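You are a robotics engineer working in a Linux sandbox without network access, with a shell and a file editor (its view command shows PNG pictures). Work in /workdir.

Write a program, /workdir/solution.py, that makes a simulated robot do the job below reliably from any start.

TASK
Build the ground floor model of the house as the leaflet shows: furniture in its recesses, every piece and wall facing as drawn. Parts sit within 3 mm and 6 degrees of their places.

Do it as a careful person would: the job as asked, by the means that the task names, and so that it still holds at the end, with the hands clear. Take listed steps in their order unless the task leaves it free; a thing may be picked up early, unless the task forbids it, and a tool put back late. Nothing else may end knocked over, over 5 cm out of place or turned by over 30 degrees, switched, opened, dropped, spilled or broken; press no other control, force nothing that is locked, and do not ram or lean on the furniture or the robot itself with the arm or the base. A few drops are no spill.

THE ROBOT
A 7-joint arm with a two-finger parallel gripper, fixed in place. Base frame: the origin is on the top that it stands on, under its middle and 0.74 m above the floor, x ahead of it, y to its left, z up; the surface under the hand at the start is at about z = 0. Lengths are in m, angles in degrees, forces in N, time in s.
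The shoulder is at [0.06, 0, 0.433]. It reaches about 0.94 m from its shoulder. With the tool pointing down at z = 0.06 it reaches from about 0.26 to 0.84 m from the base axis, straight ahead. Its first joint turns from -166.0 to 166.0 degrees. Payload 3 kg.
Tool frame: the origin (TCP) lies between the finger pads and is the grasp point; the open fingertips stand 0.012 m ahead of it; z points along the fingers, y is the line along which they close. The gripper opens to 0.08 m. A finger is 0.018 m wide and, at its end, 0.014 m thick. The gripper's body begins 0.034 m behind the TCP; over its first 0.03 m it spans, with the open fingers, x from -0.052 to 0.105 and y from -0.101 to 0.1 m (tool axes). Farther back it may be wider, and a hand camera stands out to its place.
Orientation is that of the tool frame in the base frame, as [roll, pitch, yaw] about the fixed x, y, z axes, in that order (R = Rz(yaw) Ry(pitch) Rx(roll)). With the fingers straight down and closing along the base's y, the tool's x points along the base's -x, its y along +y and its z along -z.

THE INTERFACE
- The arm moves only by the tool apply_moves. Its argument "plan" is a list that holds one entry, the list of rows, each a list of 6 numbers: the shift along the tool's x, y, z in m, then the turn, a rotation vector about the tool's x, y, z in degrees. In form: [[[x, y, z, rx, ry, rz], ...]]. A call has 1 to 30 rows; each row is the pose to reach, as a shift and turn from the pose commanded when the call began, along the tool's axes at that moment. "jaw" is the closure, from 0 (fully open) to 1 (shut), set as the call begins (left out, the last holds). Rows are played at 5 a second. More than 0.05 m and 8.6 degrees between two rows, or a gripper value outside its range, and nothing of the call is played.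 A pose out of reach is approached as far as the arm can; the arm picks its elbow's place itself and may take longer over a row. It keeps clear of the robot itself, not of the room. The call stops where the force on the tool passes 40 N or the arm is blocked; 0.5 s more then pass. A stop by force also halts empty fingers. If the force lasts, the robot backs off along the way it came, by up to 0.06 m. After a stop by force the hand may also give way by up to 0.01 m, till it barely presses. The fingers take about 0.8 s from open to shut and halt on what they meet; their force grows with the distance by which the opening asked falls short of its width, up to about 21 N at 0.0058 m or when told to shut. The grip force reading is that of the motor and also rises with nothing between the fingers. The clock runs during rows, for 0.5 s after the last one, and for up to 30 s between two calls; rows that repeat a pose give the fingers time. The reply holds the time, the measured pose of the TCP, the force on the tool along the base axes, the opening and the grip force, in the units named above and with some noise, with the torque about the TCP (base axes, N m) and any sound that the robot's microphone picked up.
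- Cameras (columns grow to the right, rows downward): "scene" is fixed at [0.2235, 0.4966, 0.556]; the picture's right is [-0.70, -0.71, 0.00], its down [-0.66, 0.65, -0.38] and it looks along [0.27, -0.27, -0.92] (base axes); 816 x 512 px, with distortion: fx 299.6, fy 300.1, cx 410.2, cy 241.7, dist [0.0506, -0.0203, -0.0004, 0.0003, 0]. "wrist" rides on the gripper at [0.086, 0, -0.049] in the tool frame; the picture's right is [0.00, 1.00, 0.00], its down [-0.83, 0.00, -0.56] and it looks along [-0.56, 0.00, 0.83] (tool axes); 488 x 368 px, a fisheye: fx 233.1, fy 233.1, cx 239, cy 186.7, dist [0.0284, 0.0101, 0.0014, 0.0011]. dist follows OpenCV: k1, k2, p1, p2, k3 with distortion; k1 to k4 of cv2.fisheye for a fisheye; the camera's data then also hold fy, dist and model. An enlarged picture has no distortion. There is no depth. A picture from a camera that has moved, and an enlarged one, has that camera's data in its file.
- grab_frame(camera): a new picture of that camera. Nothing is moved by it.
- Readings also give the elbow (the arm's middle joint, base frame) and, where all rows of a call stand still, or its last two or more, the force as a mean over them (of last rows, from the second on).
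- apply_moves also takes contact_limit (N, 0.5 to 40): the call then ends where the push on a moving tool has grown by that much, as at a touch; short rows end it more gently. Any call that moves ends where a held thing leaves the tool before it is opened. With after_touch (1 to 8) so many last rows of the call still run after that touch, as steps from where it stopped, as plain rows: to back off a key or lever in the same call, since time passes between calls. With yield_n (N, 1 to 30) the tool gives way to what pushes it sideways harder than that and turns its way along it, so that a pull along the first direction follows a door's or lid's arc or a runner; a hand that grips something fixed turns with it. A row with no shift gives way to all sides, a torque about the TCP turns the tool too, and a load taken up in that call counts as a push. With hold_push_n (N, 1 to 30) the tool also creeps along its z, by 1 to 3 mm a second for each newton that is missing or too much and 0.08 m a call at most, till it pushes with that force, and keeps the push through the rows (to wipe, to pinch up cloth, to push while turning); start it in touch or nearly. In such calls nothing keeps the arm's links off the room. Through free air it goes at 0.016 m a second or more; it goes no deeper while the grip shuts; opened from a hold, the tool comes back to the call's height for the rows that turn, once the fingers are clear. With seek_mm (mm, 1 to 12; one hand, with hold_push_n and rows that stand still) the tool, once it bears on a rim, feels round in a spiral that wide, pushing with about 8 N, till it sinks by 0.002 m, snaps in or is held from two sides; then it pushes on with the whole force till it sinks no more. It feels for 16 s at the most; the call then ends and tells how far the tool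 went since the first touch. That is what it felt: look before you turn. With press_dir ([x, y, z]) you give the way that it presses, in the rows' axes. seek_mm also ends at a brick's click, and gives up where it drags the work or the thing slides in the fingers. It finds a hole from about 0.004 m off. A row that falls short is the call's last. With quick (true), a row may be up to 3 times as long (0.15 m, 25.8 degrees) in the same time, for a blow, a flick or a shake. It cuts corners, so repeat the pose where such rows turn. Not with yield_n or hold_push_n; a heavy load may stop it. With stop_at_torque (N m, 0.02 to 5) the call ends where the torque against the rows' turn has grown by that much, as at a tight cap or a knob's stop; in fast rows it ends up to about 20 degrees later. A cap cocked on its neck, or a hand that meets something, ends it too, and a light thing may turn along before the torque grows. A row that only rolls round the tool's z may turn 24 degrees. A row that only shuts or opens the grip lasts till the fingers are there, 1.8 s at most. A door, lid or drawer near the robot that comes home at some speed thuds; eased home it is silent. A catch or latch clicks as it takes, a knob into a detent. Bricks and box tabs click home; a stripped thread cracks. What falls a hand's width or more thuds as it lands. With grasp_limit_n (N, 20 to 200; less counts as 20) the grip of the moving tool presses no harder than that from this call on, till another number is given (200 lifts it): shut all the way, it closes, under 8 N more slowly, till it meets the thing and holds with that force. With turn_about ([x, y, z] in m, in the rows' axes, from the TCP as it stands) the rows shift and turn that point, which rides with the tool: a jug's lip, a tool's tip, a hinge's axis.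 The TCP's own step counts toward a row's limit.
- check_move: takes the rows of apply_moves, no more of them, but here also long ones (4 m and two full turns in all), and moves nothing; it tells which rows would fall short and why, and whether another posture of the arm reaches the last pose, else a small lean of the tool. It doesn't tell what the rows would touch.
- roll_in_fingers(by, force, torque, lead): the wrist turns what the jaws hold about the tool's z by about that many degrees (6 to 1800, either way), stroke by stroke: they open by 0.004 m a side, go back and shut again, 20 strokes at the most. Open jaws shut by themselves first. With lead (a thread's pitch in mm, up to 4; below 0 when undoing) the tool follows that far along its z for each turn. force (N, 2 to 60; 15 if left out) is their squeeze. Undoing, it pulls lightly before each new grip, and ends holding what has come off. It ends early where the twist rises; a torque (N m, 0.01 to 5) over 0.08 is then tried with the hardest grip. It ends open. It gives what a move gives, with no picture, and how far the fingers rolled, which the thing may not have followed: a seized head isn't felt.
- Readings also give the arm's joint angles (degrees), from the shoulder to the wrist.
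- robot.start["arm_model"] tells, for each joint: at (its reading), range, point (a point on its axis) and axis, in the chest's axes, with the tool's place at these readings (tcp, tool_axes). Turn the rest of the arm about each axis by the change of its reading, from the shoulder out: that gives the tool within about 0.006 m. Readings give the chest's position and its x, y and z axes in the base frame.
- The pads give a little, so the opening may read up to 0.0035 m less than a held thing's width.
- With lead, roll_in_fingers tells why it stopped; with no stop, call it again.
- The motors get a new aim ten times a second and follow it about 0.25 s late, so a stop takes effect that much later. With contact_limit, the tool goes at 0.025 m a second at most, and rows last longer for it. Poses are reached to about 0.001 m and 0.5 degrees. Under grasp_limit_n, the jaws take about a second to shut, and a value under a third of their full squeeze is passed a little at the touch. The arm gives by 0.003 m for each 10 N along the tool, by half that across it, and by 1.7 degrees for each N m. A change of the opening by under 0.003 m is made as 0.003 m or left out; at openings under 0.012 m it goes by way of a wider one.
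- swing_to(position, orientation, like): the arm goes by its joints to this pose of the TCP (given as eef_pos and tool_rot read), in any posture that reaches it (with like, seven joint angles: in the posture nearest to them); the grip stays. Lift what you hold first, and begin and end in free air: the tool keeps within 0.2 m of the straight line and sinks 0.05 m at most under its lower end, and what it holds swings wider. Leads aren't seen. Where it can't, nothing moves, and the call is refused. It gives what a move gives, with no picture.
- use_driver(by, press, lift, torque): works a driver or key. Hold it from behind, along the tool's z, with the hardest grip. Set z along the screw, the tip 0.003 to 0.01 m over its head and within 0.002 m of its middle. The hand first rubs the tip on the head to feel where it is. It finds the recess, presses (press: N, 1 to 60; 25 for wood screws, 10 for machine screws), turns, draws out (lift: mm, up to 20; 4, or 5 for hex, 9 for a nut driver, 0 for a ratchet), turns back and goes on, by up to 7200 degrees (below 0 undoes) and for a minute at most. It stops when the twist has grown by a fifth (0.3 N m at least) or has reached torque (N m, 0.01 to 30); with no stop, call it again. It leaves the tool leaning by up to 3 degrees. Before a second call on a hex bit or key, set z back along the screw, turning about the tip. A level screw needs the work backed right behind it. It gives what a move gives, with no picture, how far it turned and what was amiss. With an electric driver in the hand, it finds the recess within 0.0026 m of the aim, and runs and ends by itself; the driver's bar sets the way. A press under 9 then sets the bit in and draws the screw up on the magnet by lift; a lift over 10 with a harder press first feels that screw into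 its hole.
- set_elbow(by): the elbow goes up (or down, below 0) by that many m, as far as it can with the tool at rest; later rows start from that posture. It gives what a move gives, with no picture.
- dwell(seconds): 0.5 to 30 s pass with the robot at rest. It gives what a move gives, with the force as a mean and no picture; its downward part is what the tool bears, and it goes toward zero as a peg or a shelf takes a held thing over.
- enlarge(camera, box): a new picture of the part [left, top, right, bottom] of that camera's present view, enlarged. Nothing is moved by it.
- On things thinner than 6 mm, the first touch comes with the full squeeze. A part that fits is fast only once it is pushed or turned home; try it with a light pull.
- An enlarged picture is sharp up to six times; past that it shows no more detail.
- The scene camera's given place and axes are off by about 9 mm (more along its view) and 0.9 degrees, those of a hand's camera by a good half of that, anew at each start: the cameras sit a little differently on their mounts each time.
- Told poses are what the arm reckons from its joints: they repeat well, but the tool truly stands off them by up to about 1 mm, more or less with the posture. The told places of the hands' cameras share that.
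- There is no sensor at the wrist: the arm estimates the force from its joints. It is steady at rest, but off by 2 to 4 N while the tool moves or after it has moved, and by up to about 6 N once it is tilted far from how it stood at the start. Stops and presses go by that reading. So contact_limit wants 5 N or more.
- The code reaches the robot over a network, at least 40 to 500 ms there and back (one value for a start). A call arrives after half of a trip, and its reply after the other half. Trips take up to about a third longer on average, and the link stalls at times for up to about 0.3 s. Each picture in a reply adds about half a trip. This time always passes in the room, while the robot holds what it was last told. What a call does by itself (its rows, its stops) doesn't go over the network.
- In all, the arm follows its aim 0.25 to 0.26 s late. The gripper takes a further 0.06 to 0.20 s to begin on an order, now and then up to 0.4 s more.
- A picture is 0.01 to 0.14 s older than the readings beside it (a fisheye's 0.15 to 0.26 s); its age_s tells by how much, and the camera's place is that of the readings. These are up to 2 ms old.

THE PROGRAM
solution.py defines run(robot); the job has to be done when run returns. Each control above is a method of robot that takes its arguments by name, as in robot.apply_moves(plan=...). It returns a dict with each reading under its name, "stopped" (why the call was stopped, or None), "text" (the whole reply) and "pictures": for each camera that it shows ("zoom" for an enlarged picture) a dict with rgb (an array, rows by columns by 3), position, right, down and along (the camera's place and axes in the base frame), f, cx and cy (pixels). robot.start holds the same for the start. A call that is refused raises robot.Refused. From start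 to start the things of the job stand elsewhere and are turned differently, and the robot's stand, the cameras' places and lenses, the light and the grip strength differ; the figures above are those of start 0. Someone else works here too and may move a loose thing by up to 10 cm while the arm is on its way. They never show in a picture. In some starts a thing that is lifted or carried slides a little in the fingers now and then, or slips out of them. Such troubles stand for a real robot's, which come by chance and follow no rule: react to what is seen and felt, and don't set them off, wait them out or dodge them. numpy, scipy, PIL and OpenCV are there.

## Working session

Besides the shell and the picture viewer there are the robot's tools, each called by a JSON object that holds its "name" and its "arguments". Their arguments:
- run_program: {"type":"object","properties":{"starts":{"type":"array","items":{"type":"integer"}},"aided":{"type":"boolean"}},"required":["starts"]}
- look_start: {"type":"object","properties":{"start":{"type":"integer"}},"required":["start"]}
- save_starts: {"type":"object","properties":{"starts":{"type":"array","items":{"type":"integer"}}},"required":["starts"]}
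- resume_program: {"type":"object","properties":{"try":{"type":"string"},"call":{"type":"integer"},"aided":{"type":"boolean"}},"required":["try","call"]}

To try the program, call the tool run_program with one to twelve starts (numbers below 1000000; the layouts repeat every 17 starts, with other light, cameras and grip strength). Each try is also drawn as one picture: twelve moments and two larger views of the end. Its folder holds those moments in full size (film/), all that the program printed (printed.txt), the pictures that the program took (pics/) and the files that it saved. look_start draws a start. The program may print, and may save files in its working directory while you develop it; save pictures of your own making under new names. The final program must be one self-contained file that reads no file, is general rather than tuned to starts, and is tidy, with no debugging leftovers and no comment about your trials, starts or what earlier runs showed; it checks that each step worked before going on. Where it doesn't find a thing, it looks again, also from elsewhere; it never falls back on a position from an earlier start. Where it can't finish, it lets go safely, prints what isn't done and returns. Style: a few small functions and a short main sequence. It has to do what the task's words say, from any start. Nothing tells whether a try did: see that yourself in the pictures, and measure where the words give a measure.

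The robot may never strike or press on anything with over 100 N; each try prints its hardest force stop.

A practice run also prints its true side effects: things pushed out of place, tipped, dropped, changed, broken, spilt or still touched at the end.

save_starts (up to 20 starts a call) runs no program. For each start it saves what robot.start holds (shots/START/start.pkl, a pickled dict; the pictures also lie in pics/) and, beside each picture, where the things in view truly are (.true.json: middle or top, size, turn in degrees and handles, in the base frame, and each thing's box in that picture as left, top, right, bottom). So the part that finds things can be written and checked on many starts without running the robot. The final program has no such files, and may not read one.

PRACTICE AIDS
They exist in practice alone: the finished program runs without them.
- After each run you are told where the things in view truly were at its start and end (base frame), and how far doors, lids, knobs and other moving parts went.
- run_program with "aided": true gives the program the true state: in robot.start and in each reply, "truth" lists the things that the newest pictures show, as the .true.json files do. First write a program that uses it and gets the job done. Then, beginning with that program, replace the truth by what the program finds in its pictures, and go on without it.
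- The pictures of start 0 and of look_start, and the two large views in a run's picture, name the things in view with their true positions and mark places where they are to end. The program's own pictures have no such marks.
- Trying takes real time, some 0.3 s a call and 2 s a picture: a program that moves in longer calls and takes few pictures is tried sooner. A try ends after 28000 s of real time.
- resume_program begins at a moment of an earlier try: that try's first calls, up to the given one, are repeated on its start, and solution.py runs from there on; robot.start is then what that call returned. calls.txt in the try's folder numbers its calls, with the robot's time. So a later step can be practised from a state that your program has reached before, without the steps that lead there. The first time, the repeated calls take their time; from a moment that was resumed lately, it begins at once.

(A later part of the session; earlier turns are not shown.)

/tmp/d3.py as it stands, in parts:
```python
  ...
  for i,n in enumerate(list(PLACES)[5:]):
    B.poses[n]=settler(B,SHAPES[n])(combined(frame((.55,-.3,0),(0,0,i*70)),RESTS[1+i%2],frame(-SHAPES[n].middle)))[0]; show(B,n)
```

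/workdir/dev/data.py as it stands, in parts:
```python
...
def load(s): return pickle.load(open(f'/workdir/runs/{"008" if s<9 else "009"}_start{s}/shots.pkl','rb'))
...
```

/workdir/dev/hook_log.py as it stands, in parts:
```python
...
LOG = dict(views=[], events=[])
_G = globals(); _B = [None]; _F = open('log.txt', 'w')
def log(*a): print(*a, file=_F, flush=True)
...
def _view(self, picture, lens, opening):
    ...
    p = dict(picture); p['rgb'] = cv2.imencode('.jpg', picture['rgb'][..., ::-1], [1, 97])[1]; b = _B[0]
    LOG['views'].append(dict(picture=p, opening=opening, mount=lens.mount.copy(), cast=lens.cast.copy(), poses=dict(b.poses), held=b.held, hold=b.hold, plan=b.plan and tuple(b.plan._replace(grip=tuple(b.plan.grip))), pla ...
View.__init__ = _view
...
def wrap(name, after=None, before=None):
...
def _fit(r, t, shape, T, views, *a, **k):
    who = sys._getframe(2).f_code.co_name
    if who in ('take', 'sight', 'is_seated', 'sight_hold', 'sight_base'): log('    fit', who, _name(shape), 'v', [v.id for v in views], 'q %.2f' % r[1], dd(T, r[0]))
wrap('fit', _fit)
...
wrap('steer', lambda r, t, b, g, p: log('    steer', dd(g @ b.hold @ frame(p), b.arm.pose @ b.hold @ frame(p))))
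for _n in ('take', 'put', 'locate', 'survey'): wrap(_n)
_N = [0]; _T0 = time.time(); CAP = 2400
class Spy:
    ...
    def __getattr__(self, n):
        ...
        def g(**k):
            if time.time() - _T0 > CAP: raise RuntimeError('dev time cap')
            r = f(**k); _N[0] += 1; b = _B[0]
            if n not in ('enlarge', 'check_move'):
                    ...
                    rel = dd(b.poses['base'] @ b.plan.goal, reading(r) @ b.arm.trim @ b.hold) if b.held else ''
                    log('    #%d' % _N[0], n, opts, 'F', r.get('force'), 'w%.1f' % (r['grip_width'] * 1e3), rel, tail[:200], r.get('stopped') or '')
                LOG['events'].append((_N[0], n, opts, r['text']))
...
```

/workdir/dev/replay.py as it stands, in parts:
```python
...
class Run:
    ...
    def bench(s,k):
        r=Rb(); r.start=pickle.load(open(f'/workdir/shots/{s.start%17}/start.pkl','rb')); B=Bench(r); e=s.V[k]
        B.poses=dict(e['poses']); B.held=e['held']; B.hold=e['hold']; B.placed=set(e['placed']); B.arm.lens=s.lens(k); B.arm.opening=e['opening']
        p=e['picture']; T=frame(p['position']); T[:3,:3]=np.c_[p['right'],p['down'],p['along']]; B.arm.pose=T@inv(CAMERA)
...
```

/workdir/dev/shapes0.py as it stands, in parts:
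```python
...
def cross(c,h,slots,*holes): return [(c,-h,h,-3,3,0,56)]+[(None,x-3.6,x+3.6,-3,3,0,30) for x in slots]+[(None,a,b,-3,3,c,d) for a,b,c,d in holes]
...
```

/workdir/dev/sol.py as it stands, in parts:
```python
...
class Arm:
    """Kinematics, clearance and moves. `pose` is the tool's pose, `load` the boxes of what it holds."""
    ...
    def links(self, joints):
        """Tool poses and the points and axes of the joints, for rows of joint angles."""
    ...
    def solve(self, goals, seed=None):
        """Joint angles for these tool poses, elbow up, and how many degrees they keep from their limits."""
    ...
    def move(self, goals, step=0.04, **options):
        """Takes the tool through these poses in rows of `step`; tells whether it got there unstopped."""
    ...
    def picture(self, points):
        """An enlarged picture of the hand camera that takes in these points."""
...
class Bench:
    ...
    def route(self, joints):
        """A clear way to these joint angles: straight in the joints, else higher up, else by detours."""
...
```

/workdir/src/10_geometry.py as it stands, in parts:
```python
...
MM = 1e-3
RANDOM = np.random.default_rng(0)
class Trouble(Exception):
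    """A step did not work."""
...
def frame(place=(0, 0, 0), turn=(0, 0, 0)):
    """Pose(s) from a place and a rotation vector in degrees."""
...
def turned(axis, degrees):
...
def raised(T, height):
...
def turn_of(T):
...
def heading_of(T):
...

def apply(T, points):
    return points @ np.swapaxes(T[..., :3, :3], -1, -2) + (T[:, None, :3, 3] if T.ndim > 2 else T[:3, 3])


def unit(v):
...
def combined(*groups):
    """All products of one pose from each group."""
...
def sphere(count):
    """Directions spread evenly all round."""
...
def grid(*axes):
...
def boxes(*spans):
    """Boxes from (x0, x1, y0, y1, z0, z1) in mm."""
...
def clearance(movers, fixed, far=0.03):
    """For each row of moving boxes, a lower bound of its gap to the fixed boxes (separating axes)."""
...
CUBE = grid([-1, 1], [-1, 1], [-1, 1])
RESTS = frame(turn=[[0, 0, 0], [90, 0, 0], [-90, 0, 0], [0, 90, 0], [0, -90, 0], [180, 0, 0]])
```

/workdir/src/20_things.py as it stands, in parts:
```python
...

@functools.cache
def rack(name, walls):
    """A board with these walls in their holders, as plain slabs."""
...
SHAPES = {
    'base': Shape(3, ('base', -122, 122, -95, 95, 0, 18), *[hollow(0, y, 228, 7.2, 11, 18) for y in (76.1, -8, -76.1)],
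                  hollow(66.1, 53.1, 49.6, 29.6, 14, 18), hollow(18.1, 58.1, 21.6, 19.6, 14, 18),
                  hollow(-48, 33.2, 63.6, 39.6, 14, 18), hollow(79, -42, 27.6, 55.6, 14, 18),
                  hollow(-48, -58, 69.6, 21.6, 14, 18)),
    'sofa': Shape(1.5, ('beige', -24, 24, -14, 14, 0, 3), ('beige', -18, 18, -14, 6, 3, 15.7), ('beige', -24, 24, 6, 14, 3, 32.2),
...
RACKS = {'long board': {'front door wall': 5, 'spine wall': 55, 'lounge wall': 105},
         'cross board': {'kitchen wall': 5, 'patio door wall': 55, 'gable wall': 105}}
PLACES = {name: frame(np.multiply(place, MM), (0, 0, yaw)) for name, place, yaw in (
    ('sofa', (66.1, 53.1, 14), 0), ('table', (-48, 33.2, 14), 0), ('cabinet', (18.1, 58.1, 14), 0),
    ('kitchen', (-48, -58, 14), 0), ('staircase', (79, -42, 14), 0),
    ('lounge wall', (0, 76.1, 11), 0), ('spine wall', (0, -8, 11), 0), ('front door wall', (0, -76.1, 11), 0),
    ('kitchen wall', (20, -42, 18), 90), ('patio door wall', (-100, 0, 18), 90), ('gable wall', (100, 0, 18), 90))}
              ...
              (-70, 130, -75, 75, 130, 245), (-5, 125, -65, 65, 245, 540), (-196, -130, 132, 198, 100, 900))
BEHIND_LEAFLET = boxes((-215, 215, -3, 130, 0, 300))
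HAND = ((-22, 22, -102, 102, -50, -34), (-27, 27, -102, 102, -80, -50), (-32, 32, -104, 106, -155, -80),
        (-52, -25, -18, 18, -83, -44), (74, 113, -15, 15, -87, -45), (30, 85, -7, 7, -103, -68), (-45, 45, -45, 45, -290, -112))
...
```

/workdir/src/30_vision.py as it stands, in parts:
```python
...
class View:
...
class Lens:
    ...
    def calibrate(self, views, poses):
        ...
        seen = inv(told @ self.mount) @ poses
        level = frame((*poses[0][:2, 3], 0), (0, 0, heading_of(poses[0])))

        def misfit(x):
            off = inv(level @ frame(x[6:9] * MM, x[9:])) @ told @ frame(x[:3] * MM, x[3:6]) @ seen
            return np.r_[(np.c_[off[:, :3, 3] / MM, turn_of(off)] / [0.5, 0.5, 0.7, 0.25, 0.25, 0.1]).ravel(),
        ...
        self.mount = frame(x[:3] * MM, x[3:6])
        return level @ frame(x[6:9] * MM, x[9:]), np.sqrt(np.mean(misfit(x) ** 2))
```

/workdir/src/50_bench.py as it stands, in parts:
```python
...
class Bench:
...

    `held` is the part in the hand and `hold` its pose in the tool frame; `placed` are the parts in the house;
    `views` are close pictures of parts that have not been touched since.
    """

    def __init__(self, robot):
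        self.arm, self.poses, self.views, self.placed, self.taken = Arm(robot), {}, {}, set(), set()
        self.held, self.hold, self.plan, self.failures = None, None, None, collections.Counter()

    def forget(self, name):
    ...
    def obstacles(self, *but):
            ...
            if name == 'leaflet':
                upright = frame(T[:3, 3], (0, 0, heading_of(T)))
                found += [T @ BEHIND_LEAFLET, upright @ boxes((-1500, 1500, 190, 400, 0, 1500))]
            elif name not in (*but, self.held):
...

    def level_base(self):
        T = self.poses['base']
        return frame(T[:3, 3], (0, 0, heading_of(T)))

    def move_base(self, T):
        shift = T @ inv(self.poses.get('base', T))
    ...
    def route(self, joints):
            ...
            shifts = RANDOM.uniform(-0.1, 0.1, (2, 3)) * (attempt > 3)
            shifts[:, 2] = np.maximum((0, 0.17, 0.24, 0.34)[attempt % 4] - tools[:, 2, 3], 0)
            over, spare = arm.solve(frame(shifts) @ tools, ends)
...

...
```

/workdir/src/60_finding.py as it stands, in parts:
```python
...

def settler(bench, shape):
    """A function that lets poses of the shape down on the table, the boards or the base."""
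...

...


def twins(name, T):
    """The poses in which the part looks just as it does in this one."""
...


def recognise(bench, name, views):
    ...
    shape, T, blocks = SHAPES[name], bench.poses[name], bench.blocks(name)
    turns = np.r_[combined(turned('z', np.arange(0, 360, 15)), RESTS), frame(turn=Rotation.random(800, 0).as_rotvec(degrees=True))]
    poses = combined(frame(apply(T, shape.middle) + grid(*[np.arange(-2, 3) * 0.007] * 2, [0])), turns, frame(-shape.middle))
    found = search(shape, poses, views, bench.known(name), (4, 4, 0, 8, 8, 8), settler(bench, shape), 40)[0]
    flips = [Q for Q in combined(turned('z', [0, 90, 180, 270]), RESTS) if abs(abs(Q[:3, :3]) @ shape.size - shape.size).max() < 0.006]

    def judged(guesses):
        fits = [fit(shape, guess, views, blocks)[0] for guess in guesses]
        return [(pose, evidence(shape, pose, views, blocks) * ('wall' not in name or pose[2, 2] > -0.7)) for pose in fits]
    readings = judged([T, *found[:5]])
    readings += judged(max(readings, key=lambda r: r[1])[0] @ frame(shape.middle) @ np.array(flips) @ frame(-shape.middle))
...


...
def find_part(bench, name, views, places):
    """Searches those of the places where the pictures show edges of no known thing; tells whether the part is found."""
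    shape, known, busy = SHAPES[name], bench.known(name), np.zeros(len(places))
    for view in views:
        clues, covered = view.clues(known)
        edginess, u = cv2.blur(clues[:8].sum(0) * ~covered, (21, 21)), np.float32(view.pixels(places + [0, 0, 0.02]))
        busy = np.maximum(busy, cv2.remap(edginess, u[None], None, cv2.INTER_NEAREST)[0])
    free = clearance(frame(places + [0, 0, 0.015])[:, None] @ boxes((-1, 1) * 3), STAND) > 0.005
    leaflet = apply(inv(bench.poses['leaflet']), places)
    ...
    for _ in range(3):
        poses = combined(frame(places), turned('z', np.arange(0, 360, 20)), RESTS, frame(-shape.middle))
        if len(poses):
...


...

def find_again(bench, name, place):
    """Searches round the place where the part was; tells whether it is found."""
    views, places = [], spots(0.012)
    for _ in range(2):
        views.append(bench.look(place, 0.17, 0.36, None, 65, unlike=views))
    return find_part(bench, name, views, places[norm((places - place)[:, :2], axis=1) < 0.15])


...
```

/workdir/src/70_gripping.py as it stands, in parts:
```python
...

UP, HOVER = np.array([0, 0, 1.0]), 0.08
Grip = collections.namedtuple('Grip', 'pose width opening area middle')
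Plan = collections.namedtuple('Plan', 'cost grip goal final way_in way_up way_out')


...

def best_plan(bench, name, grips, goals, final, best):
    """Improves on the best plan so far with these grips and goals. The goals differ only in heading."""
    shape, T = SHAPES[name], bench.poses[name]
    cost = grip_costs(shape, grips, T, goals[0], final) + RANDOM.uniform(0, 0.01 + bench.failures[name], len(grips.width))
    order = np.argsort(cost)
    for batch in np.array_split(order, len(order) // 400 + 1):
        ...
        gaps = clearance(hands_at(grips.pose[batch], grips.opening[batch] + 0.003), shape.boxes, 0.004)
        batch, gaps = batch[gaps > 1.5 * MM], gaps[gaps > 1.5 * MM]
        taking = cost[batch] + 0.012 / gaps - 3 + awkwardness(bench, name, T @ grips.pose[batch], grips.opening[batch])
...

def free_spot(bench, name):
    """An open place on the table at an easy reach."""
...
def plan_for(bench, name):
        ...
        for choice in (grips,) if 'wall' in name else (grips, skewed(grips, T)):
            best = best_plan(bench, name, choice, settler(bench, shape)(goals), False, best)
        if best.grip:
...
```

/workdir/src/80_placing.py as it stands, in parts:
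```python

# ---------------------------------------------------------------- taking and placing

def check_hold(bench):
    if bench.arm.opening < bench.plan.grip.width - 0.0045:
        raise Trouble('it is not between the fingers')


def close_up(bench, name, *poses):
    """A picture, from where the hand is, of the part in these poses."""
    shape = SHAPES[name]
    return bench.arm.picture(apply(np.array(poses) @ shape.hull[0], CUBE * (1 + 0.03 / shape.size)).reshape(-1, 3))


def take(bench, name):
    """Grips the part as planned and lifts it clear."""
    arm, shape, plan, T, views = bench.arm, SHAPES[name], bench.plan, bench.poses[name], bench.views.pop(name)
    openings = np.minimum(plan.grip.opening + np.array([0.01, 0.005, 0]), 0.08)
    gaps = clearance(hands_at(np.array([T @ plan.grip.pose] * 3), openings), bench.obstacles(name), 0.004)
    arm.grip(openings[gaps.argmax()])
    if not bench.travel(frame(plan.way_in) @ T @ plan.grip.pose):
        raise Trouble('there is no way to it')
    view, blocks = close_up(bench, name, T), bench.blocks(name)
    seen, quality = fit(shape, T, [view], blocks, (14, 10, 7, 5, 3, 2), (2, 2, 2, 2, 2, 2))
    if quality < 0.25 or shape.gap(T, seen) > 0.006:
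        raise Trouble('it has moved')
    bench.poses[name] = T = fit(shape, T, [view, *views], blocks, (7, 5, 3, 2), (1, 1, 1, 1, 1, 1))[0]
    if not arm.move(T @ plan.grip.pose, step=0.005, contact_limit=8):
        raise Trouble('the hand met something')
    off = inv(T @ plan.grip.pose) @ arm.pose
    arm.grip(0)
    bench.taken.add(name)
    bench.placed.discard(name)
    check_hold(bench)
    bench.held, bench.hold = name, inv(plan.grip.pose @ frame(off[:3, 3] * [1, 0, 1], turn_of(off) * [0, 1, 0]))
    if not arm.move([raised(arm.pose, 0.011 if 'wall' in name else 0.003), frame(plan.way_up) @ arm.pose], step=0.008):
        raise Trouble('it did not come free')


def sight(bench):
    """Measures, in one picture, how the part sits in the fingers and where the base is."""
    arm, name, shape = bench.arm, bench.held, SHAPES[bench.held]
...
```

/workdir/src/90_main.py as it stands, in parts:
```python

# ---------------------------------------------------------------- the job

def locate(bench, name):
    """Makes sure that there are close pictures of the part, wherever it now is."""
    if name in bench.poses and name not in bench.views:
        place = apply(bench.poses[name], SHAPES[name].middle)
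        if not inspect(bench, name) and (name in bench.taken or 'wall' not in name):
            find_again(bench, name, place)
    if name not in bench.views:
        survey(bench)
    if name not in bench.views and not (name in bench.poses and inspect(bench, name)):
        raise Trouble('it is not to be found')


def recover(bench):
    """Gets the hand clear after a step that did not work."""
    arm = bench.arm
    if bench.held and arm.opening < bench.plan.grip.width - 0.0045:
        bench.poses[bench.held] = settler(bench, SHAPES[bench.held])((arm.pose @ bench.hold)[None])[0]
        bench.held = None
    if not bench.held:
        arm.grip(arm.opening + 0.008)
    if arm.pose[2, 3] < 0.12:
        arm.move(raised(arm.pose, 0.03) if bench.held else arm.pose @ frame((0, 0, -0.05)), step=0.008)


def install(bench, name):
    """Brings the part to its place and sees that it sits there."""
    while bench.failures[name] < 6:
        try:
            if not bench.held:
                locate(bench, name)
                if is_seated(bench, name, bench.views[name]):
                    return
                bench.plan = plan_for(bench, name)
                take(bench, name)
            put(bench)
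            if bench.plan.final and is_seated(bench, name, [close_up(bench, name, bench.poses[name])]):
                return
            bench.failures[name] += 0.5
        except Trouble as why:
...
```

```bash
cd /workdir && grep -n "!!\|thud" runs/01[56]_start*/log.txt | cut -c1-240 | grep -v "no way to take"; grep -n -B12 -A12 "thud" runs/016_start0/log.txt | cut -c1-200 | head -60
```

```text
runs/015_start10/log.txt:41:  !! put there is no way to its place
runs/015_start10/log.txt:125:  !! put there is no way to its place
runs/015_start10/log.txt:126:  !! put there is no way to its place
runs/015_start10/log.txt:127:  !! put there is no way to its place
runs/015_start10/log.txt:128:  !! put there is no way to its place
runs/015_start10/log.txt:129:  !! put there is no way to its place
runs/015_start10/log.txt:130:  !! put there is no way to its place
runs/015_start10/log.txt:131:  !! install the lounge wall could not be put in
runs/015_start3/log.txt:113:  !! put there is no way to its place
runs/015_start3/log.txt:206:  !! put it does not go in
runs/015_start3/log.txt:239:  !! put it does not go in
runs/015_start3/log.txt:272:  !! put it does not go in
runs/015_start3/log.txt:305:  !! put it does not go in
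runs/015_start3/log.txt:306:  !! put there is no way to its place
runs/015_start3/log.txt:307:  !! put there is no way to its place
runs/015_start3/log.txt:308:  !! install the spine wall could not be put in
runs/016_start0/log.txt:180:  !! take it has moved
runs/016_start0/log.txt:186:  !! take it has moved
runs/016_start0/log.txt:192:  !! take it has moved
runs/016_start0/log.txt:266:    #440 apply_moves {} F [1.1, 1.0, 1.2] w0.0 [-220.3  -52.2  105.2    0.2    0.3  144.5] heard: thud stopped in row 13: the held thing left the tool; the commanded pose is now the measured one stopped in row 13
runs/016_start0/log.txt:267:  !! put the arm was stopped on its way
runs/016_start0/log.txt:286:  !! install the gable wall could not be put in
runs/016_start10/log.txt:43:  !! put there is no way to its place
runs/016_start10/log.txt:85:  !! take it did not come free
runs/016_start10/log.txt:138:    #241 apply_moves {} F [-0.1, 0.1, 1.0] w0.0 [ 334.8 -160.7  273.6   -0.2   -1.3 -179.2] heard: thud stopped in row 13: the held thing left the tool; the commanded pose is now the measured one stopped in row 
runs/016_start10/log.txt:139:  !! put the arm was stopped on its way
runs/016_start10/log.txt:157:  !! install the lounge wall could not be put in
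254-    fit is_seated patio door wall v [87] q 0.89 [-0.5 -0.   0.1  0.  -0.1 -0.1]
255-  seated True
256-== patio door wall None cpu 8
257->> gable wall call 422 real 880
258-  recognise gable wall [88, 89] 0.44 0.42 [685.3 408.6  39.3] yaw 177.4 tilt 2.3
259-  recognise gable wall [88, 89, 90] 0.31 0.28 [684.5 408.6  35.5] yaw -2.6 tilt 0.1
260-  plan gable wall final c3.1 tilt 0 0 w6.0 o13.0 a359 [12.  0. 46.] in [-0. -0. 50.] up [ 0.  0. 50.] 3s
261-    #434 apply_moves {'jaw': 0.7125} F [2.4, 1.7, 0.5] w22.8   
262-    fit take gable wall v [91] q 0.87 [ 1.9  0.   1.8  0.3 -0.5 -0.1]
263-    fit take gable wall v [91, 88, 89, 90] q 0.86 [ 0.  -0.1  0.1  0.  -0.  -0. ]
264-    #437 apply_moves {'contact_limit': 8} F [-0.2, 0.7, -0.9] w22.8   
265-    #438 apply_moves {'jaw': 1.0} F [0.0, 1.1, -0.8] w5.7   
266:    #440 apply_moves {} F [1.1, 1.0, 1.2] w0.0 [-220.3  -52.2  105.2    0.2    0.3  144.5] heard: thud stopped in row 13: the held thing left the tool; the commanded pose is now the measured one s
267-  !! put the arm was stopped on its way
268-    #441 apply_moves {'jaw': 0.9} F [1.3, 1.4, 1.4] w8.1   
269-  recognise gable wall [92, 93] 0.17 0.13 [665.9 433.5  14.7] yaw -8.8 tilt 103.6
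270-  recognise gable wall [92, 93, 94] 0.25 0.20 [666.1 435.5  13.7] yaw -8.8 tilt 107.6
271-  seated False
272-  !! plan_for there is no way to take hold of it
273-    #451 apply_moves {'jaw': 0.7987500000000001} F [0.3, 0.8, 0.2] w15.9   
274-  seated False
275-  !! plan_for there is no way to take hold of it
276-    #452 apply_moves {'jaw': 0.7012499999999999} F [0.3, 0.9, 0.2] w24.0   
277-  seated False
278-  !! plan_for there is no way to take hold of it
```

```bash
cd /workdir && sed -n 76,100p runs/016_start10/log.txt | cut -c1-220; sed -n 170,200p runs/016_start0/log.txt | cut -c1-220; python3 - <<'E'
import pickle
L=pickle.load(open('/workdir/runs/016_start10/log.pkl','rb'))
for e in L['events']:
    if 'stopped' in e[3] and 'force on the tool changed' not in e[3]: print(e[0],e[1],e[2],e[3][:900]); print()
E
```

```text
== cabinet None cpu 2
>> kitchen call 152 real 337
  plan kitchen final c3.0 tilt 1 0 w20.0 o27.0 a359 [ 0.  0. 25.] in [ 1. -0. 50.] up [ 0.  0. 50.] 2s
    #153 apply_moves {'jaw': 0.5375000000000001} F [0.9, 0.8, -0.1] w36.5   
    fit take kitchen v [36] q 0.79 [ 0.5  0.4 -0.6  0.4 -0.  -0. ]
    fit take kitchen v [36, 20, 21] q 0.61 [ 0.   0.   0.  -0.2 -0.1  0.1]
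    #159 apply_moves {'contact_limit': 8} F [1.3, -0.4, 0.5] w36.5   
    #160 apply_moves {'jaw': 1.0} F [1.4, -0.8, 1.2] w19.5   
    #161 apply_moves {} F [0.0, 0.1, -0.4] w0.0 [200.7 251.8  19.6  -0.7  -0.5  75.9] stopped in row 5: the held thing left the tool; the commanded pose is now the measured one stopped in row 5: the held thing left the t
  !! take it did not come free
    #162 apply_moves {'jaw': 0.9} F [0.1, 0.1, -0.2] w8.0   
  recognise kitchen [37, 38] 0.39 0.27 [316.5 120.7  17.2] yaw -103.0 tilt 1.1
  seated False
  plan kitchen final c3.3 tilt 1 0 w20.0 o27.0 a359 [ 0.  0. 22.] in [ 1.  0. 50.] up [ 0.  0. 50.] 0s
    #171 apply_moves {'jaw': 0.5375000000000001} F [0.9, -0.6, 0.3] w37.1   
    fit take kitchen v [39] q 0.78 [-0.4  0.7 -0.3  0.8  0.3 -0.3]
    fit take kitchen v [39, 37, 38] q 0.63 [-0.2  0.3  0.2  0.2  0.2 -0.1]
    #175 apply_moves {'contact_limit': 8} F [0.6, -0.4, 0.3] w37.1   
    #176 apply_moves {'jaw': 1.0} F [0.6, -0.2, 0.4] w18.6   
    fit sight kitchen v [40] q 0.79 [-0.1  1.1  0.   0.1 -0.1  0.1]
    fit sight base v [40] q 0.76 [ 0.6 -0.2 -0.   0.  -0.   0.1]
    #181 apply_moves {'contact_limit': 7} F [0.5, 0.1, 0.4] w18.6 [ 0.5  0.   9.4  0.1  0.1 -0.1]  
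    fit sight kitchen v [41] q 0.75 [ 0.2 -0.1  0.1 -0.  -0.   0. ]
    fit sight base v [41] q 0.66 [-0.3  0.3 -0.   0.  -0.   0. ]
    #183 apply_moves {'contact_limit': 7} F [0.2, 0.0, 0.5] w18.6 [-0.4 -0.   7.8  0.1  0.   0.4]  
    fit is_seated base v [58] q 0.81 [ 0.  -0.1 -0.2  0.  -0.   0. ]
    fit is_seated spine wall v [58] q 0.86 [ 0.3 -0.5 -0.2 -0.  -0.4 -0. ]
  seated True
== spine wall None cpu 10
>> front door wall call 278 real 593
  recognise front door wall [59, 60] 0.35 0.26 [104.2 322.6  39.7] yaw -2.0 tilt 0.3
  recognise front door wall [59, 60, 61] 0.34 0.25 [104.1 322.6  39.6] yaw -2.0 tilt 0.1
  plan front door wall final c6.0 tilt 0 0 w6.0 o13.0 a216 [-27.   0.  56.] in [ 0.  0. 50.] up [ 0.  0. 50.] 4s
    #289 apply_moves {'jaw': 0.7125} F [0.8, 2.0, -0.8] w22.8   
    fit take front door wall v [62] q 0.85 [-2.6  1.2  2.2  0.4  1.6 -0.2]
  !! take it has moved
    #295 apply_moves {'jaw': 0.615} F [1.5, 1.3, 0.5] w30.9   
  recognise front door wall [63, 64] 0.40 0.29 [103.9 322.7  38.4] yaw -2.0 tilt 0.2
  plan front door wall final c6.6 tilt 0 0 w6.0 o13.0 a216 [-27.   0.  56.] in [-0. -0. 50.] up [ 0.  0. 50.] 0s
    #305 apply_moves {'jaw': 0.7125} F [-0.7, 0.1, 1.3] w22.8   
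    fit take front door wall v [65] q 0.82 [-3.1  1.   3.1 -0.   2.2 -0.2]
  !! take it has moved
    #312 apply_moves {'jaw': 0.615} F [0.4, 3.1, -1.1] w30.9   
  recognise front door wall [66, 67] 0.40 0.30 [103.9 322.8  38.8] yaw -2.0 tilt 0.1
  plan front door wall final c6.8 tilt 0 0 w6.0 o13.0 a179 [-27.   0.  62.] in [-0. -0. 50.] up [ 0.  0. 50.] 0s
    #322 apply_moves {'jaw': 0.7125} F [-1.9, 2.8, -1.1] w22.8   
    fit take front door wall v [68] q 0.79 [-2.6  1.1  3.3  0.1  1.7 -0.2]
  !! take it has moved
    #329 apply_moves {'jaw': 0.615} F [0.5, 1.5, 1.0] w30.9   
  recognise front door wall [69, 70] 0.40 0.30 [104.2 322.6  37.8] yaw -1.9 tilt 0.5
  plan front door wall final c7.1 tilt 1 0 w6.0 o13.0 a192 [-30.   0.  56.] in [-0. -0. 50.] up [ 0.  0. 50.] 0s
    #339 apply_moves {'jaw': 0.7125} F [0.7, 3.9, -1.7] w22.8   
    fit take front door wall v [71] q 0.87 [-1.1  0.8  1.8  0.2  0.2 -0.1]
    fit take front door wall v [71, 69, 70] q 0.78 [-0.2 -0.   1.1 -0.4  0.2 -0.1]
    #346 apply_moves {'contact_limit': 8} F [0.4, 0.1, 1.6] w22.8   
    #347 apply_moves {'jaw': 1.0} F [1.7, 1.8, 1.0] w5.7   
161 apply_moves {} time: 467.9
eef_pos: [0.3175, 0.1209, 0.0591]
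tool_rot: [179.2, 0.0, -103.2]
force: [0.0, 0.1, -0.4]
ft_torque: [-0.24, -0.06, -0.09]
grip_width: 0.0
finger_force: 26.7
joint angles: [27.5, 32.0, -5.0, 165.6, -10.6, -17.2, -43.4]
elbow: [0.274, 0.1029, 0.6569]
joints allow a turn about the tool's z of: [240.0, -220.0]
chest position: [-0.0, 0.0001, 0.4329]
chest axes: [[1.0, 0.0, 0.0], [0.0, 1.0, 0.0], [0.0, 0.0, 1.0]]
stopped in row 5: the held thing left the tool; the commanded pose is now the measured one

241 apply_moves {} time: 699.0
eef_pos: [0.1027, 0.3954, 0.3402]
tool_rot: [179.2, 0.0, -178.4]
force: [-0.1, 0.1, 1.0]
ft_torque: [-0.29, 0.0, 0.12]
grip_width: 0.0
finger_force: 26.9
joint angles: [83.9, -18.8, -0.1, 153.7, 0.1, 44.3, 82.1]
elbow: [0.0578, -0.0242, 0.7591]
joints allow a turn about the tool's z of: [40.0, -330.0]
chest position: [-0.0, 0.0001, 0.4329]
chest axes: [[1.0, 0.0, 0.0], [0.0, 1.0, 0.0], [0.0, 0.0, 1.0]]
heard: thud
stopped in row 13: the held thing left the tool; the commanded pose is now the measured one
```

```bash
cd /workdir && python3 - <<'E'
import re
def sub(path, old, new, count=1):
    s=open(path).read(); assert old in s, (path, old); open(path,'w').write(s.replace(old,new,count))
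sub('src/10_geometry.py','''def apply(T, points):''','''def level(T):
    return frame(T[:3, 3], (0, 0, heading_of(T)))


def apply(T, points):''')
sub('src/50_bench.py','''                upright = frame(T[:3, 3], (0, 0, heading_of(T)))
                found += [T @ BEHIND_LEAFLET, upright @ boxes((-1500, 1500, 190, 400, 0, 1500))]''','''                found += [T @ BEHIND_LEAFLET, level(T) @ ROOM_WALL]''')
sub('src/50_bench.py','''    def level_base(self):
        T = self.poses['base']
        return frame(T[:3, 3], (0, 0, heading_of(T)))

''','')
sub('src/20_things.py','''BEHIND_LEAFLET = boxes((-215, 215, -3, 130, 0, 300))
''','''# The leaflet's prop and the wall of the room, seen from the leaflet's foot, and how far the table reaches in front of it.
BEHIND_LEAFLET, ROOM_WALL, TABLE_DEPTH = boxes((-215, 215, -3, 130, 0, 300)), boxes((-1500, 1500, 190, 400, 0, 1500)), 0.54
''')
sub('src/30_vision.py','''        level = frame((*poses[0][:2, 3], 0), (0, 0, heading_of(poses[0])))
''','''        flat = raised(level(poses[0]), -poses[0][2, 3])
''')
sub('src/30_vision.py','inv(level @ frame(x[6:9]','inv(flat @ frame(x[6:9]')
sub('src/30_vision.py','return level @ frame(x[6:9]','return flat @ frame(x[6:9]')
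sub('src/50_bench.py','''    `views` are close pictures of parts that have not been touched since.
''','''    `views` are close pictures of parts that have not been touched since; `fallen` are parts that have slipped out.
''')
sub('src/50_bench.py','''        self.arm, self.poses, self.views, self.placed, self.taken = Arm(robot), {}, {}, set(), set()
        self.held, self.hold, self.plan, self.failures = None, None, None, collections.Counter()
''','''        self.arm, self.poses, self.views, self.tries = Arm(robot), {}, {}, collections.Counter()
        self.taken, self.placed, self.fallen = set(), set(), set()
        self.held = self.hold = self.plan = None
''')
sub('src/50_bench.py','''np.maximum((0, 0.17, 0.24, 0.34)[attempt % 4] - tools[:, 2, 3], 0)''','''np.maximum((0, 0.17, 0.24, 0.34 * (attempt > 16))[attempt % 4] - tools[:, 2, 3], 0)''')

# ---- finding
s=open('src/60_finding.py').read()
a=s.index('def settler'); b=s.index('def twins')
s=s[:a]+'''def settler(bench, name):
    """A function that lets poses of the part down on the table, the boards or the base; if it fell, also on other things."""
    shape, cell = SHAPES[name], 0.002
    feet = np.r_[shape.corners[(shape.corners @ sphere(40).T).argmax(0)], shape.edges[::len(shape.edges) // 12]]
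    layers = [(np.unique(feet, axis=0), np.concatenate([bench.poses[flat] @ boxes(SHAPES[flat].blocks[0][1:]) for flat in (*RACKS, 'base')]))]
    if name in bench.fallen:
        layers.append((shape.edges[np.unique(shape.edges // 0.012, axis=0, return_index=True)[1]], bench.blocks(name, 'leaflet')[len(STAND):]))
    grounds = np.zeros((len(layers), 1000, 1000), 'f4')
    for ground, (_, blocks) in zip(grounds, layers):
        for corners in sorted(apply(blocks, CUBE), key=lambda corners: corners[:, 2].max()):
            cv2.fillConvexPoly(ground, cv2.convexHull(np.int32(corners[:, :2] / cell + 500)), corners[:, 2].max())

    def settle(poses):
        lifts = []
        for ground, (feet, _) in zip(grounds, layers):
            points = apply(np.float32(poses), np.float32(feet))
            x, y = np.clip(points[..., :2] / cell + 500, 0, 999).astype(np.int16).T
            lifts.append((ground[y, x].T - points[..., 2]).max(1))
        higher = lifts[-1] > lifts[0] + 0.003
        poses = np.r_[poses, poses[higher]]
        poses[:, 2, 3] += np.r_[lifts[0], lifts[-1][higher]]
        return poses
    return settle


def attitudes(name):
    """The ways in which the part may be turned when it is at rest."""
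    if 'wall' in name:
        return combined(turned('z', np.arange(0, 360, 10)), turned('x', [0, 45, 90, -45, -90]))
    return combined(turned('z', np.arange(0, 360, 20)), RESTS)


'''+s[b:]
s=s.replace("settler(bench, shape)","settler(bench, name)")
s=s.replace('''    turns = np.r_[combined(turned('z', np.arange(0, 360, 15)), RESTS), frame(turn=Rotation.random(800, 0).as_rotvec(degrees=True))]
''','''    turns = np.r_[frame(turn=[turn_of(T)]), attitudes(name), frame(turn=Rotation.random(800, 0).as_rotvec(degrees=True))]
''')
s=s.replace('''        return [(pose, evidence(shape, pose, views, blocks) * ('wall' not in name or pose[2, 2] > -0.7)) for pose in fits]
''','''        return [(pose, evidence(shape, pose, views, blocks) * (any_way_up or pose[2, 2] > -0.7)) for pose in fits]
''')
s=s.replace('''.max() < 0.006]

    def judged''','''.max() < 0.006]
    any_way_up = 'wall' not in name or name in bench.fallen

    def judged''')
s=s.replace('''    shape, known, busy = SHAPES[name], bench.known(name), np.zeros(len(places))
    for view in views:
        clues, covered = view.clues(known)
        edginess, u = cv2.blur(clues[:8].sum(0) * ~covered, (21, 21)), np.float32(view.pixels(places + [0, 0, 0.02]))
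''','''    shape, known, busy = SHAPES[name], bench.known(name), np.zeros(len(places))
    for view in views:
        clues, covered = view.clues(known)
        edginess = (clues[:8].sum(0) + 3 * ('wall' in name) * clues[8 + shape.tints[0]]) * ~covered
        edginess, u = cv2.blur(edginess, (21, 21)), np.float32(view.pixels(places + [0, 0, 0.02]))
''')
s=s.replace("combined(frame(places), turned('z', np.arange(0, 360, 20)), RESTS, frame(-shape.middle))","combined(frame(places), attitudes(name), frame(-shape.middle))")
s=s.replace('''def find_again(bench, name, place):
    """Searches round the place where the part was; tells whether it is found."""
    views, places = [], spots(0.012)
''','''def find_again(bench, name, place):
    """Searches round the place where the part was; tells whether it is found."""
    views, places, place = [], spots(0.012), place * [1, 1, 0]
    bench.forget(name)
''')
open('src/60_finding.py','w').write(s)

# ---- gripping
s=open('src/70_gripping.py').read()
s=s.replace("@functools.cache\ndef grips_of","@functools.lru_cache(2)\ndef grips_of")
s=s.replace('''Plan = collections.namedtuple('Plan', 'cost grip goal final way_in way_up way_out')
''','''Plan = collections.namedtuple('Plan', 'cost grip goal final way_in way_up way_out', defaults=[np.inf] + [None] * 6)
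''')
s=s.replace('''def best_plan(bench, name, grips, goals, final, best):
    """Improves on the best plan so far with these grips and goals. The goals differ only in heading."""
    shape, T = SHAPES[name], bench.poses[name]
    cost = grip_costs(shape, grips, T, goals[0], final) + RANDOM.uniform(0, 0.01 + bench.failures[name], len(grips.width))
''','''def best_plan(bench, name, T, grips, goals, final=False, best=Plan()):
    """Improves on the best plan so far for the part at T. The goals are all at one height and the same way up."""
    shape = SHAPES[name]
    if not len(goals):
        return best
    cost = grip_costs(shape, grips, T, goals[0], final) + RANDOM.uniform(0, 0.01 + bench.tries[name] / 2, len(grips.width))
''')
s=s.replace("batch, gaps = batch[gaps > 1.5 * MM], gaps[gaps > 1.5 * MM]","batch, gaps = batch[gaps > 0.8 * MM], gaps[gaps > 0.8 * MM]")
a=s.index('def free_spot')
s=s[:a]+'''def parking_places(bench, name, rest):
    """Poses of the part on the open table, resting this way up: for each of eight headings, the roomiest at an easy reach."""
    shape, leaflet, others, found = SHAPES[name], level(bench.poses['leaflet']), bench.obstacles(name)[1:], []
    places = leaflet @ frame(grid(np.arange(-0.4, 0.41, 0.04), np.arange(-TABLE_DEPTH, -0.1, 0.02), [0]))
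    strain = abs(norm(places[:, :2, 3] - SHOULDER[:2], axis=1) - 0.46)
    for turn in turned('z', np.arange(0, 360, 45)) @ rest @ frame(-shape.middle):
        corners = apply(places @ turn @ shape.hull, CUBE)
        poses = raised(places @ turn, -corners[..., 2].min())
        room = np.minimum(clearance(poses[:, None] @ shape.hull, others, 0.12), 2 * (apply(inv(leaflet), corners)[..., 1].min(1) + TABLE_DEPTH))
        best = (strain - 3 * room).argmin()
        found += [poses[best]] * (room[best] > 0.035).item()
    return np.array(found)


def plan_for(bench, name):
    """How to bring the part to its place in the house, or else to a spot where it can be taken better."""
    grips, T, upright = grips_of(name), bench.poses[name], parking_places(bench, name, RESTS[0])
    best = best_plan(bench, name, T, grips, twins(name, bench.poses['base'] @ PLACES[name]), True)
    for number, rest in enumerate(RESTS[:3 if 'wall' in name else 5]):
        goals = [goal for goal in parking_places(bench, name, rest) if not number or best_plan(bench, name, goal, grips, upright).grip]
        for choice in (grips,) if 'wall' in name else (grips, skewed(grips, T)):
            best = best_plan(bench, name, T, choice, goals, False, best)
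        if best.grip:
            return best
    raise Trouble('there is no way to take hold of it')


def plan_to_park(bench):
    """Changes the plan, so that the held part is set upright on the table."""
    grip, goals = bench.plan.grip, parking_places(bench, bench.held, RESTS[0])
    if not len(goals):
        raise Trouble('there is no room to set it down')
    goal = goals[awkwardness(bench, bench.held, goals @ grip.pose, [grip.opening] * len(goals)).argmin()]
    bench.plan = bench.plan._replace(goal=inv(bench.poses['base']) @ goal, final=False, way_out=-0.05 * (goal @ grip.pose)[:3, 2])
'''
open('src/70_gripping.py','w').write(s)

open('src/80_placing.py','w').write('''

# ---------------------------------------------------------------- taking and placing

def close_up(bench, name, *poses):
    """A picture, from where the hand is, of the part in these poses."""
    shape = SHAPES[name]
    return bench.arm.picture(apply(np.array(poses) @ shape.hull[0], CUBE * (1 + 0.03 / shape.size)).reshape(-1, 3))


def approach(bench, name):
    """Brings the open hand before the part and measures its pose once more."""
    shape, grip, T, views = SHAPES[name], bench.plan.grip, bench.poses[name], bench.views.pop(name)
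    openings = np.minimum(grip.opening + np.array([0.01, 0.005, 0]), 0.08)
    gaps = clearance(hands_at(np.array([T @ grip.pose] * 3), openings), np.r_[bench.obstacles(name)[1:], T @ shape.boxes], 0.004)
    bench.arm.grip(openings[(gaps > gaps.max() - 1e-5).argmax()])
    if not bench.travel(frame(bench.plan.way_in) @ T @ grip.pose):
        raise Trouble('there is no way to it')
    view, blocks = close_up(bench, name, T), bench.blocks(name)
    seen, quality = fit(shape, T, [view], blocks, (14, 10, 7, 5, 3, 2), (2, 2, 2, 2, 2, 2))
    due, found = apply(np.array([T, seen]), grip.middle[None])[:, 0] - view.eye
    if quality < 0.25 or norm(np.cross(unit(due), found)) > 0.004:
        raise Trouble('it has moved')
    bench.poses[name] = fit(shape, T, [view, *views], blocks, (7, 5, 3, 2), (1, 1, 1, 1, 1, 1))[0]


def take(bench, name):
    """Grips the part as planned and lifts it clear."""
    approach(bench, name)
    arm, grip, before, opening = bench.arm, bench.plan.grip, bench.arm.pose, bench.arm.opening
    arm.move(bench.poses[name] @ grip.pose, step=0.005, contact_limit=8)
    off = inv(bench.poses[name] @ grip.pose) @ arm.pose
    if norm(off[:3, 3]) < 0.003:
        arm.grip(0)
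        bench.taken.add(name)
    if name not in bench.taken or abs(arm.opening - grip.width) > 0.0045:
        arm.grip(opening)
        arm.move(before, step=0.008)
        raise Trouble('the fingers did not get round it')
    bench.held, bench.hold = name, inv(grip.pose @ frame(off[:3, 3] * [1, 0, 1], turn_of(off) * [0, 1, 0]))
    if not arm.move([raised(arm.pose, 0.011 if 'wall' in name else 0.003), frame(bench.plan.way_up) @ arm.pose], step=0.008):
        raise Trouble('it did not come free')


def sight(bench):
    """Measures, in one picture, how the part sits in the fingers and, if it is to go into the house, where the base is."""
    arm, name, shape, final = bench.arm, bench.held, SHAPES[bench.held], bench.plan.final
    if arm.opening < SHUT:
        raise Trouble('the hand is empty')
    view, blocks = close_up(bench, name, arm.pose @ bench.hold, bench.poses['base'] @ bench.plan.goal), bench.blocks(name)
    give = np.r_[1, 1, 1, np.where(abs(bench.hold[1, :3]) > 0.7, 1, 0.3)]
    T, quality = fit(shape, arm.pose @ bench.hold, [view], blocks, (14, 10, 7, 5, 3, 2, 2), give)
    if quality < 0.45:
        slides = combined(frame(grid([-0.005, 0, 0.005], [0], [0, 0.005, 0.01])), turned('y', np.arange(-24, 25, 8)))
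        T, quality = max((fit(shape, G, [view], blocks, (14, 10, 7, 5, 3, 2, 2), 3 * give) for G in arm.pose @ slides @ bench.hold),
                         key=lambda found: found[1])
    if quality > 0.25:
        bench.hold = inv(arm.pose) @ T
    elif final:
        raise Trouble('it has slid in the fingers')
    if final:
        T, quality = fit(SHAPES['base'], level(bench.poses['base']), [view], bench.blocks('base'), (10, 7, 5, 3, 2, 2), (3, 3, 0.1, 0.02, 0.02, 1))
        if quality < 0.2:
            raise Trouble('the base has moved')
        bench.move_base(T)


def over_goal(bench, height, lean=0):
    """The tool's pose that has the held part this high over its goal, with one end lowered by this angle."""
    return raised(bench.poses['base'] @ bench.plan.goal @ turned('y', lean), height) @ inv(bench.hold)


def come_down(bench, goal):
    if not bench.arm.move(goal, step=0.005, contact_limit=7):
        raise Trouble('it met something on the way down')


def steer(bench, goal, point):
    """Comes down to this pose, again if need be, till that point of the held part is right over its mark."""
    arm, tip = bench.arm, apply(bench.hold, point)
    come_down(bench, raised(goal, 0.002))
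    for allowed in (0.3, 0.35, 0.4, 0.5):
        way = frame(apply(goal, tip) - apply(arm.pose, tip))
        arm.move([raised(way @ arm.pose, 0.003), way @ arm.pose])
        if norm((apply(goal, tip) - apply(arm.pose, tip))[:2]) < allowed * MM:
            return


def insert(bench):
    """Lowers the held part till it is seated. A long wall goes in end first, so that its groove guides the rest."""
    arm, name = bench.arm, bench.held
    depth = 0.028 if name in RACKS['cross board'] else SHAPES['base'].size[2] - PLACES[name][2, 3]
    end = np.sign((inv(bench.hold) @ CAMERA)[0, 3]) * (name in RACKS['long board'])
    lean, foot, dip = 1.5 * end, np.array([0.113 * end, 0, 0]), 0.003 * abs(end)
    for attempt in range(5):
        come_down(bench, over_goal(bench, depth + dip + 0.005, lean))
        sight(bench)
        aside = frame(RANDOM.uniform(-0.3, 0.3, 3) * [1, 1, 0] * min(attempt, 2) * MM)
        steer(bench, aside @ over_goal(bench, depth + dip + 0.002, lean), foot)
        leaning = raised(arm.pose, over_goal(bench, dip + depth / 2, lean)[2, 3] - arm.pose[2, 3])
        straight = raised(leaning @ bench.hold @ turned('y', -lean), -dip) @ inv(bench.hold)
        arm.move([leaning, straight, raised(straight, -depth / 2 - 0.002)], step=0.0015, contact_limit=6)
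        if arm.pose[2, 3] < over_goal(bench, min(depth / 2, 0.0035) + 0.0007)[2, 3]:
            return
        arm.move(raised(arm.pose, 0.008), step=0.004)
    raise Trouble('it does not go in')


def set_down(bench):
    """Lowers the held part till it bears on the table."""
    if bench.arm.move(over_goal(bench, 0.015), step=0.005, contact_limit=7):
        sight(bench)
        bench.arm.move([over_goal(bench, 0.006), over_goal(bench, -0.006)], step=0.0015, contact_limit=6)


def put(bench):
    """Brings the held part to its goal, lets go and draws back."""
    arm, plan = bench.arm, bench.plan
    if not bench.travel(over_goal(bench, HOVER)):
        raise Trouble('there is no way to its place')
    sight(bench)
    (insert if plan.final else set_down)(bench)
    if arm.opening < SHUT:
        raise Trouble('the hand is empty')
    bench.fallen.discard(bench.held)
    bench.poses[bench.held], bench.held = bench.poses['base'] @ plan.goal, None
    arm.grip(max(plan.grip.opening, arm.opening + 0.007))
    arm.move([frame(plan.way_out * share) @ arm.pose for share in (0.1, 0.2, 0.3, 0.4, 0.7, 1)])


def is_seated(bench, name, views):
    """Whether these pictures show the part in its place; if so, it counts as placed."""
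    shape, T = SHAPES[name], bench.poses[name]
    bench.placed.discard(name)
    if norm(T[:3, 3] - (bench.poses['base'] @ PLACES[name])[:3, 3]) > 0.02:
        return False
    base = fit(SHAPES['base'], bench.poses['base'], views, bench.blocks('base'), (7, 5, 3, 2, 2), (3, 3, 0.5, 0.1, 0.1, 1))[0]
    T, quality = fit(shape, T, views, bench.blocks(name), (10, 7, 5, 3, 2, 2), (2, 2, 2, 2, 2, 2))
    off = inv(twins(name, base @ PLACES[name])) @ T
    if quality > 0.3 and ((norm(off[:, :3, 3], axis=1) < 0.0025) & (norm(turn_of(off), axis=1) < 3)).any():
        bench.poses[name] = bench.poses['base'] @ PLACES[name]
        bench.views.pop(name, None)
        bench.placed.add(name)
    return name in bench.placed
''')
sub('src/70_gripping.py',"UP, HOVER = np.array([0, 0, 1.0]), 0.08","UP, HOVER, SHUT = np.array([0, 0, 1.0]), 0.08, 0.002")

open('src/90_main.py','w').write('''

# ---------------------------------------------------------------- the job

def locate(bench, name):
    """Makes sure that there are close pictures of the part, wherever it now is."""
    if name in bench.poses and name not in bench.views:
        place = apply(bench.poses[name], SHAPES[name].middle)
        if not inspect(bench, name):
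            find_again(bench, name, place)
    if name not in bench.views:
        survey(bench)
    if name not in bench.views and not (name in bench.poses and inspect(bench, name)):
        raise Trouble('it is not to be found')


def review(bench):
    """Looks the house over; a part that does not show in its place no longer counts as placed."""
    views = []
    for steepness in (85, 65):
        views.append(bench.look(apply(bench.poses['base'], 0.03 * UP), 0.15, 0.3, None, steepness, unlike=views))
    T, quality = fit(SHAPES['base'], bench.poses['base'], views, bench.blocks('base'), (20, 12, 7, 5, 3, 2), (5, 5, 0.5, 0.1, 0.1, 2))
    if quality > 0.25:
        bench.move_base(T)
    else:
        find_base(bench)
    for name in sorted(bench.placed):
        is_seated(bench, name, views)


def empty_hand(bench):
    """After a step that did not work: sets the held part on the table or, if it has slipped out, finds it."""
    arm, name = bench.arm, bench.held
    if arm.opening > SHUT:
        arm.move(raised(arm.pose, max(0, 0.1 - (arm.pose @ bench.hold)[2, 3])), step=0.008)
        plan_to_park(bench)
        put(bench)
    else:
        print(f'{name}: it has slipped out of the fingers')
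        bench.held = None
        bench.fallen.add(name)
        find_again(bench, name, arm.pose[:3, 3])


def install(bench, name):
    """One go at the part: it ends in its place, or on the table where it can be taken better."""
    locate(bench, name)
    if not is_seated(bench, name, bench.views[name]):
        try:
            bench.plan = plan_for(bench, name)
        except Trouble:
            del bench.views[name]
            raise
        take(bench, name)
        put(bench)
        if bench.plan.final:
            is_seated(bench, name, [close_up(bench, name, bench.poses[name])])


def missing(bench):
    return [name for name in PLACES if name not in bench.placed]


def build(bench):
    """Puts the parts in, in the leaflet's order. The house is looked over after any mishap, and at the end."""
    doubt = False
    while todo := missing(bench):
        name = bench.held or todo[0]
        if bench.tries[name] > 12:
            raise Trouble(f'the {name} could not be put in')
        try:
            if bench.held:
                empty_hand(bench)
                doubt = True
            else:
                install(bench, name)
            if doubt and not bench.fallen or not missing(bench):
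                review(bench)
                doubt = False
        except Trouble as why:
            print(f'{name}: {why}')
        bench.tries[name] += 1


def run(robot):
    bench = Bench(robot)
    try:
        survey(bench)
        build(bench)
    except Trouble as why:
        print(f'Stopped: {why}')
    print('Not in place: ' + ', '.join(missing(bench)) if missing(bench) else 'The ground floor is built.')
''')
E
./build && sed -i 's/settler(B,SHAPES\[n\])/settler(B,n)/; s/frame((.55,-.3,0),(0,0,i\*70))/level(B.poses["leaflet"])@frame((0.05,-.43,0),(0,0,i*70))/' /tmp/d3.py && python3 /tmp/d3.py
```

```text
   lounge wall 242826 park c44.8 tilt 16 30 w27 a28 [100.  13.  44.] goal [546.  97.   3.] up 0.0 cam z 0.3 16
   lounge wall 242826 park c47.0 tilt 22 68 w27 a28 [100.  13.  48.] goal [490.  47.   0.] up 1.0 cam z -0.4 1
   lounge wall 242826 final c6.1 tilt 0 0 w6 a296 [42.  0. 56.] goal [467. 241.  11.] up 1.0 cam z 0.0 1
   gable wall 181580 park c44.1 tilt 28 45 w43 a24 [ 68. -13.  36.] goal [517.  54.   3.] up 0.0 cam z 0.5 12
   gable wall 181580 park c47.1 tilt 23 68 w43 a28 [ 68. -13.  40.] goal [557.  47.   0.] up 1.0 cam z -0.4 1
   gable wall 181580 final c6.6 tilt 0 0 w6 a360 [12.  0. 48.] goal [428. 359.  18.] up 1.0 cam z -0.0 1
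   lounge wall 242826 park c18.7 tilt 0 0 w63 a72 [ 0. 11. 32.] goal [402. 271.   3.] up 0.0 cam z 0.0 4
   lounge wall 242826 park c48.0 tilt 22 68 w27 a28 [100.  13.  48.] goal [386. 316.   0.] up 1.0 cam z -0.4 1
   lounge wall 242826 final c4.9 tilt 0 0 w6 a360 [-30.   0.  56.] goal [467. 134.  11.] up 1.0 cam z -0.0 1
   spine wall 259390 park c16.3 tilt 0 0 w63 a72 [  0. -12.  32.] goal [402. 271.   3.] up 0.0 cam z 0.0 19
   spine wall 259390 final c44.6 tilt 45 45 w55 a24 [ 86. -13.  46.] goal [530.  79.  11.] up 1.0 cam z 0.7 1
   front door wall 259990 park c36.0 tilt 15 75 w53 a48 [86. 12. 44.] goal [386. 316.   0.] up 1.0 cam z -0.3 15
   front door wall 259990 final c5.0 tilt 0 0 w6 a264 [-24.   0.  56.] goal [581.  34.  11.] up 1.0 cam z -0.0 1
   kitchen wall 356458 park c34.7 tilt 22 68 w35 a28 [ 30. -13.  36.] goal [386. 316.   0.] up 1.0 cam z -0.4 14
   kitchen wall 356458 final c1.9 tilt 0 0 w6 a216 [ 0.  0. 50.] goal [568.  71.  18.] up 1.0 cam z -0.0 1
   patio door wall 201850 park c39.0 tilt 22 68 w32 a28 [73. 13. 36.] goal [386. 316.   0.] up 1.0 cam z -0.4 10
   patio door wall 201850 final c3.2 tilt 0 0 w6 a280 [12.  0. 48.] goal [458.   9.  18.] up 1.0 cam z 0.0 1
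   gable wall 181580 park c46.2 tilt 22 68 w43 a28 [ 68. -13.  40.] goal [386. 316.   0.] up 1.0 cam z -0.4 10
   gable wall 181580 final c2.9 tilt 0 0 w6 a360 [12.  0. 48.] goal [590. 159.  18.] up 1.0 cam z 0.0 1
```

```bash
cd /workdir && python3 - <<'E'
s=open('dev/hook_log.py').read()
s=s.replace("if who in ('take', 'sight', 'is_seated', 'sight_hold', 'sight_base')","if who in ('approach', 'sight', 'is_seated', 'review')")
s=s.replace("placed=set(b.placed), why","placed=set(b.placed), fallen=set(b.fallen), taken=set(b.taken), truth=_TR[0], why")
s=s.replace("_G = globals(); _B = [None];","_G = globals(); _B = [None]; _TR = [None];")
s=s.replace("for _n in ('take', 'put', 'locate', 'survey'): wrap(_n)","""for _n in ('take', 'put', 'locate', 'survey', 'empty_hand'): wrap(_n)
wrap('review', lambda r, t, b: log('  review: missing', missing(b)))
wrap('find_again', lambda r, t, b, n, p: log('  find_again', n, r, (p * 1e3).round(), 'cpu %.0f' % t))""")
s=s.replace("r = f(**k); _N[0] += 1; b = _B[0]","r = f(**k); _N[0] += 1; b = _B[0]; _TR[0] = r.get('truth', _TR[0])")
s=s.replace("tail[:200], r.get('stopped') or '')","tail[:90], '' if tail else r.get('stopped') or '')")
s=s.replace("CAP = 2400","CAP = 3000")
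open('dev/hook_log.py','w').write(s)
s=open('dev/replay.py').read()
s=s.replace("B.placed=set(e['placed']);","B.placed=set(e['placed']); B.fallen=set(e.get('fallen',())); B.taken=set(e.get('taken',()));")
open('dev/replay.py','w').write(s)
open('dev/hook_drop.py','w').write('''

# ======== development hook: lets parts go on the way, to practise the recovery
DROP = ['lounge wall', 'gable wall']; ONLY = DROP; _dropped = set(); _R = np.random.default_rng()
_travel = Bench.travel
def _dropping(self, goal):
    if self.held in DROP and self.held not in _dropped and self.plan.final:
        joints, spare = self.arm.solve(goal[None]); way = self.route(joints[0])
        if way is not None:
            _dropped.add(self.held); k = int(_R.uniform(0.05, 1) * len(way)) + 1
            self.arm.move(self.arm.links(way[:k])[0], step=0.048)
            log('  INJECT', self.held, k, len(way), (self.arm.pose[:3, 3] * 1e3).round())
            self.arm.grip(self.arm.opening + 0.02); self.arm.grip(0)
            raise Trouble('the arm was stopped on its way')
    return _travel(self, goal)
Bench.travel = _dropping
_skip = set(); _install = install
def install(b, n):
    if b.tries[n] > 8: log('SKIP', n); _skip.add(n); b.fallen.discard(n); return
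    return _install(b, n)
def missing(b): return [n for n in PLACES if n not in b.placed and n not in _skip and (not ONLY or n in ONLY)]
''')
E
./build log drop
```

```text
(no output)
```

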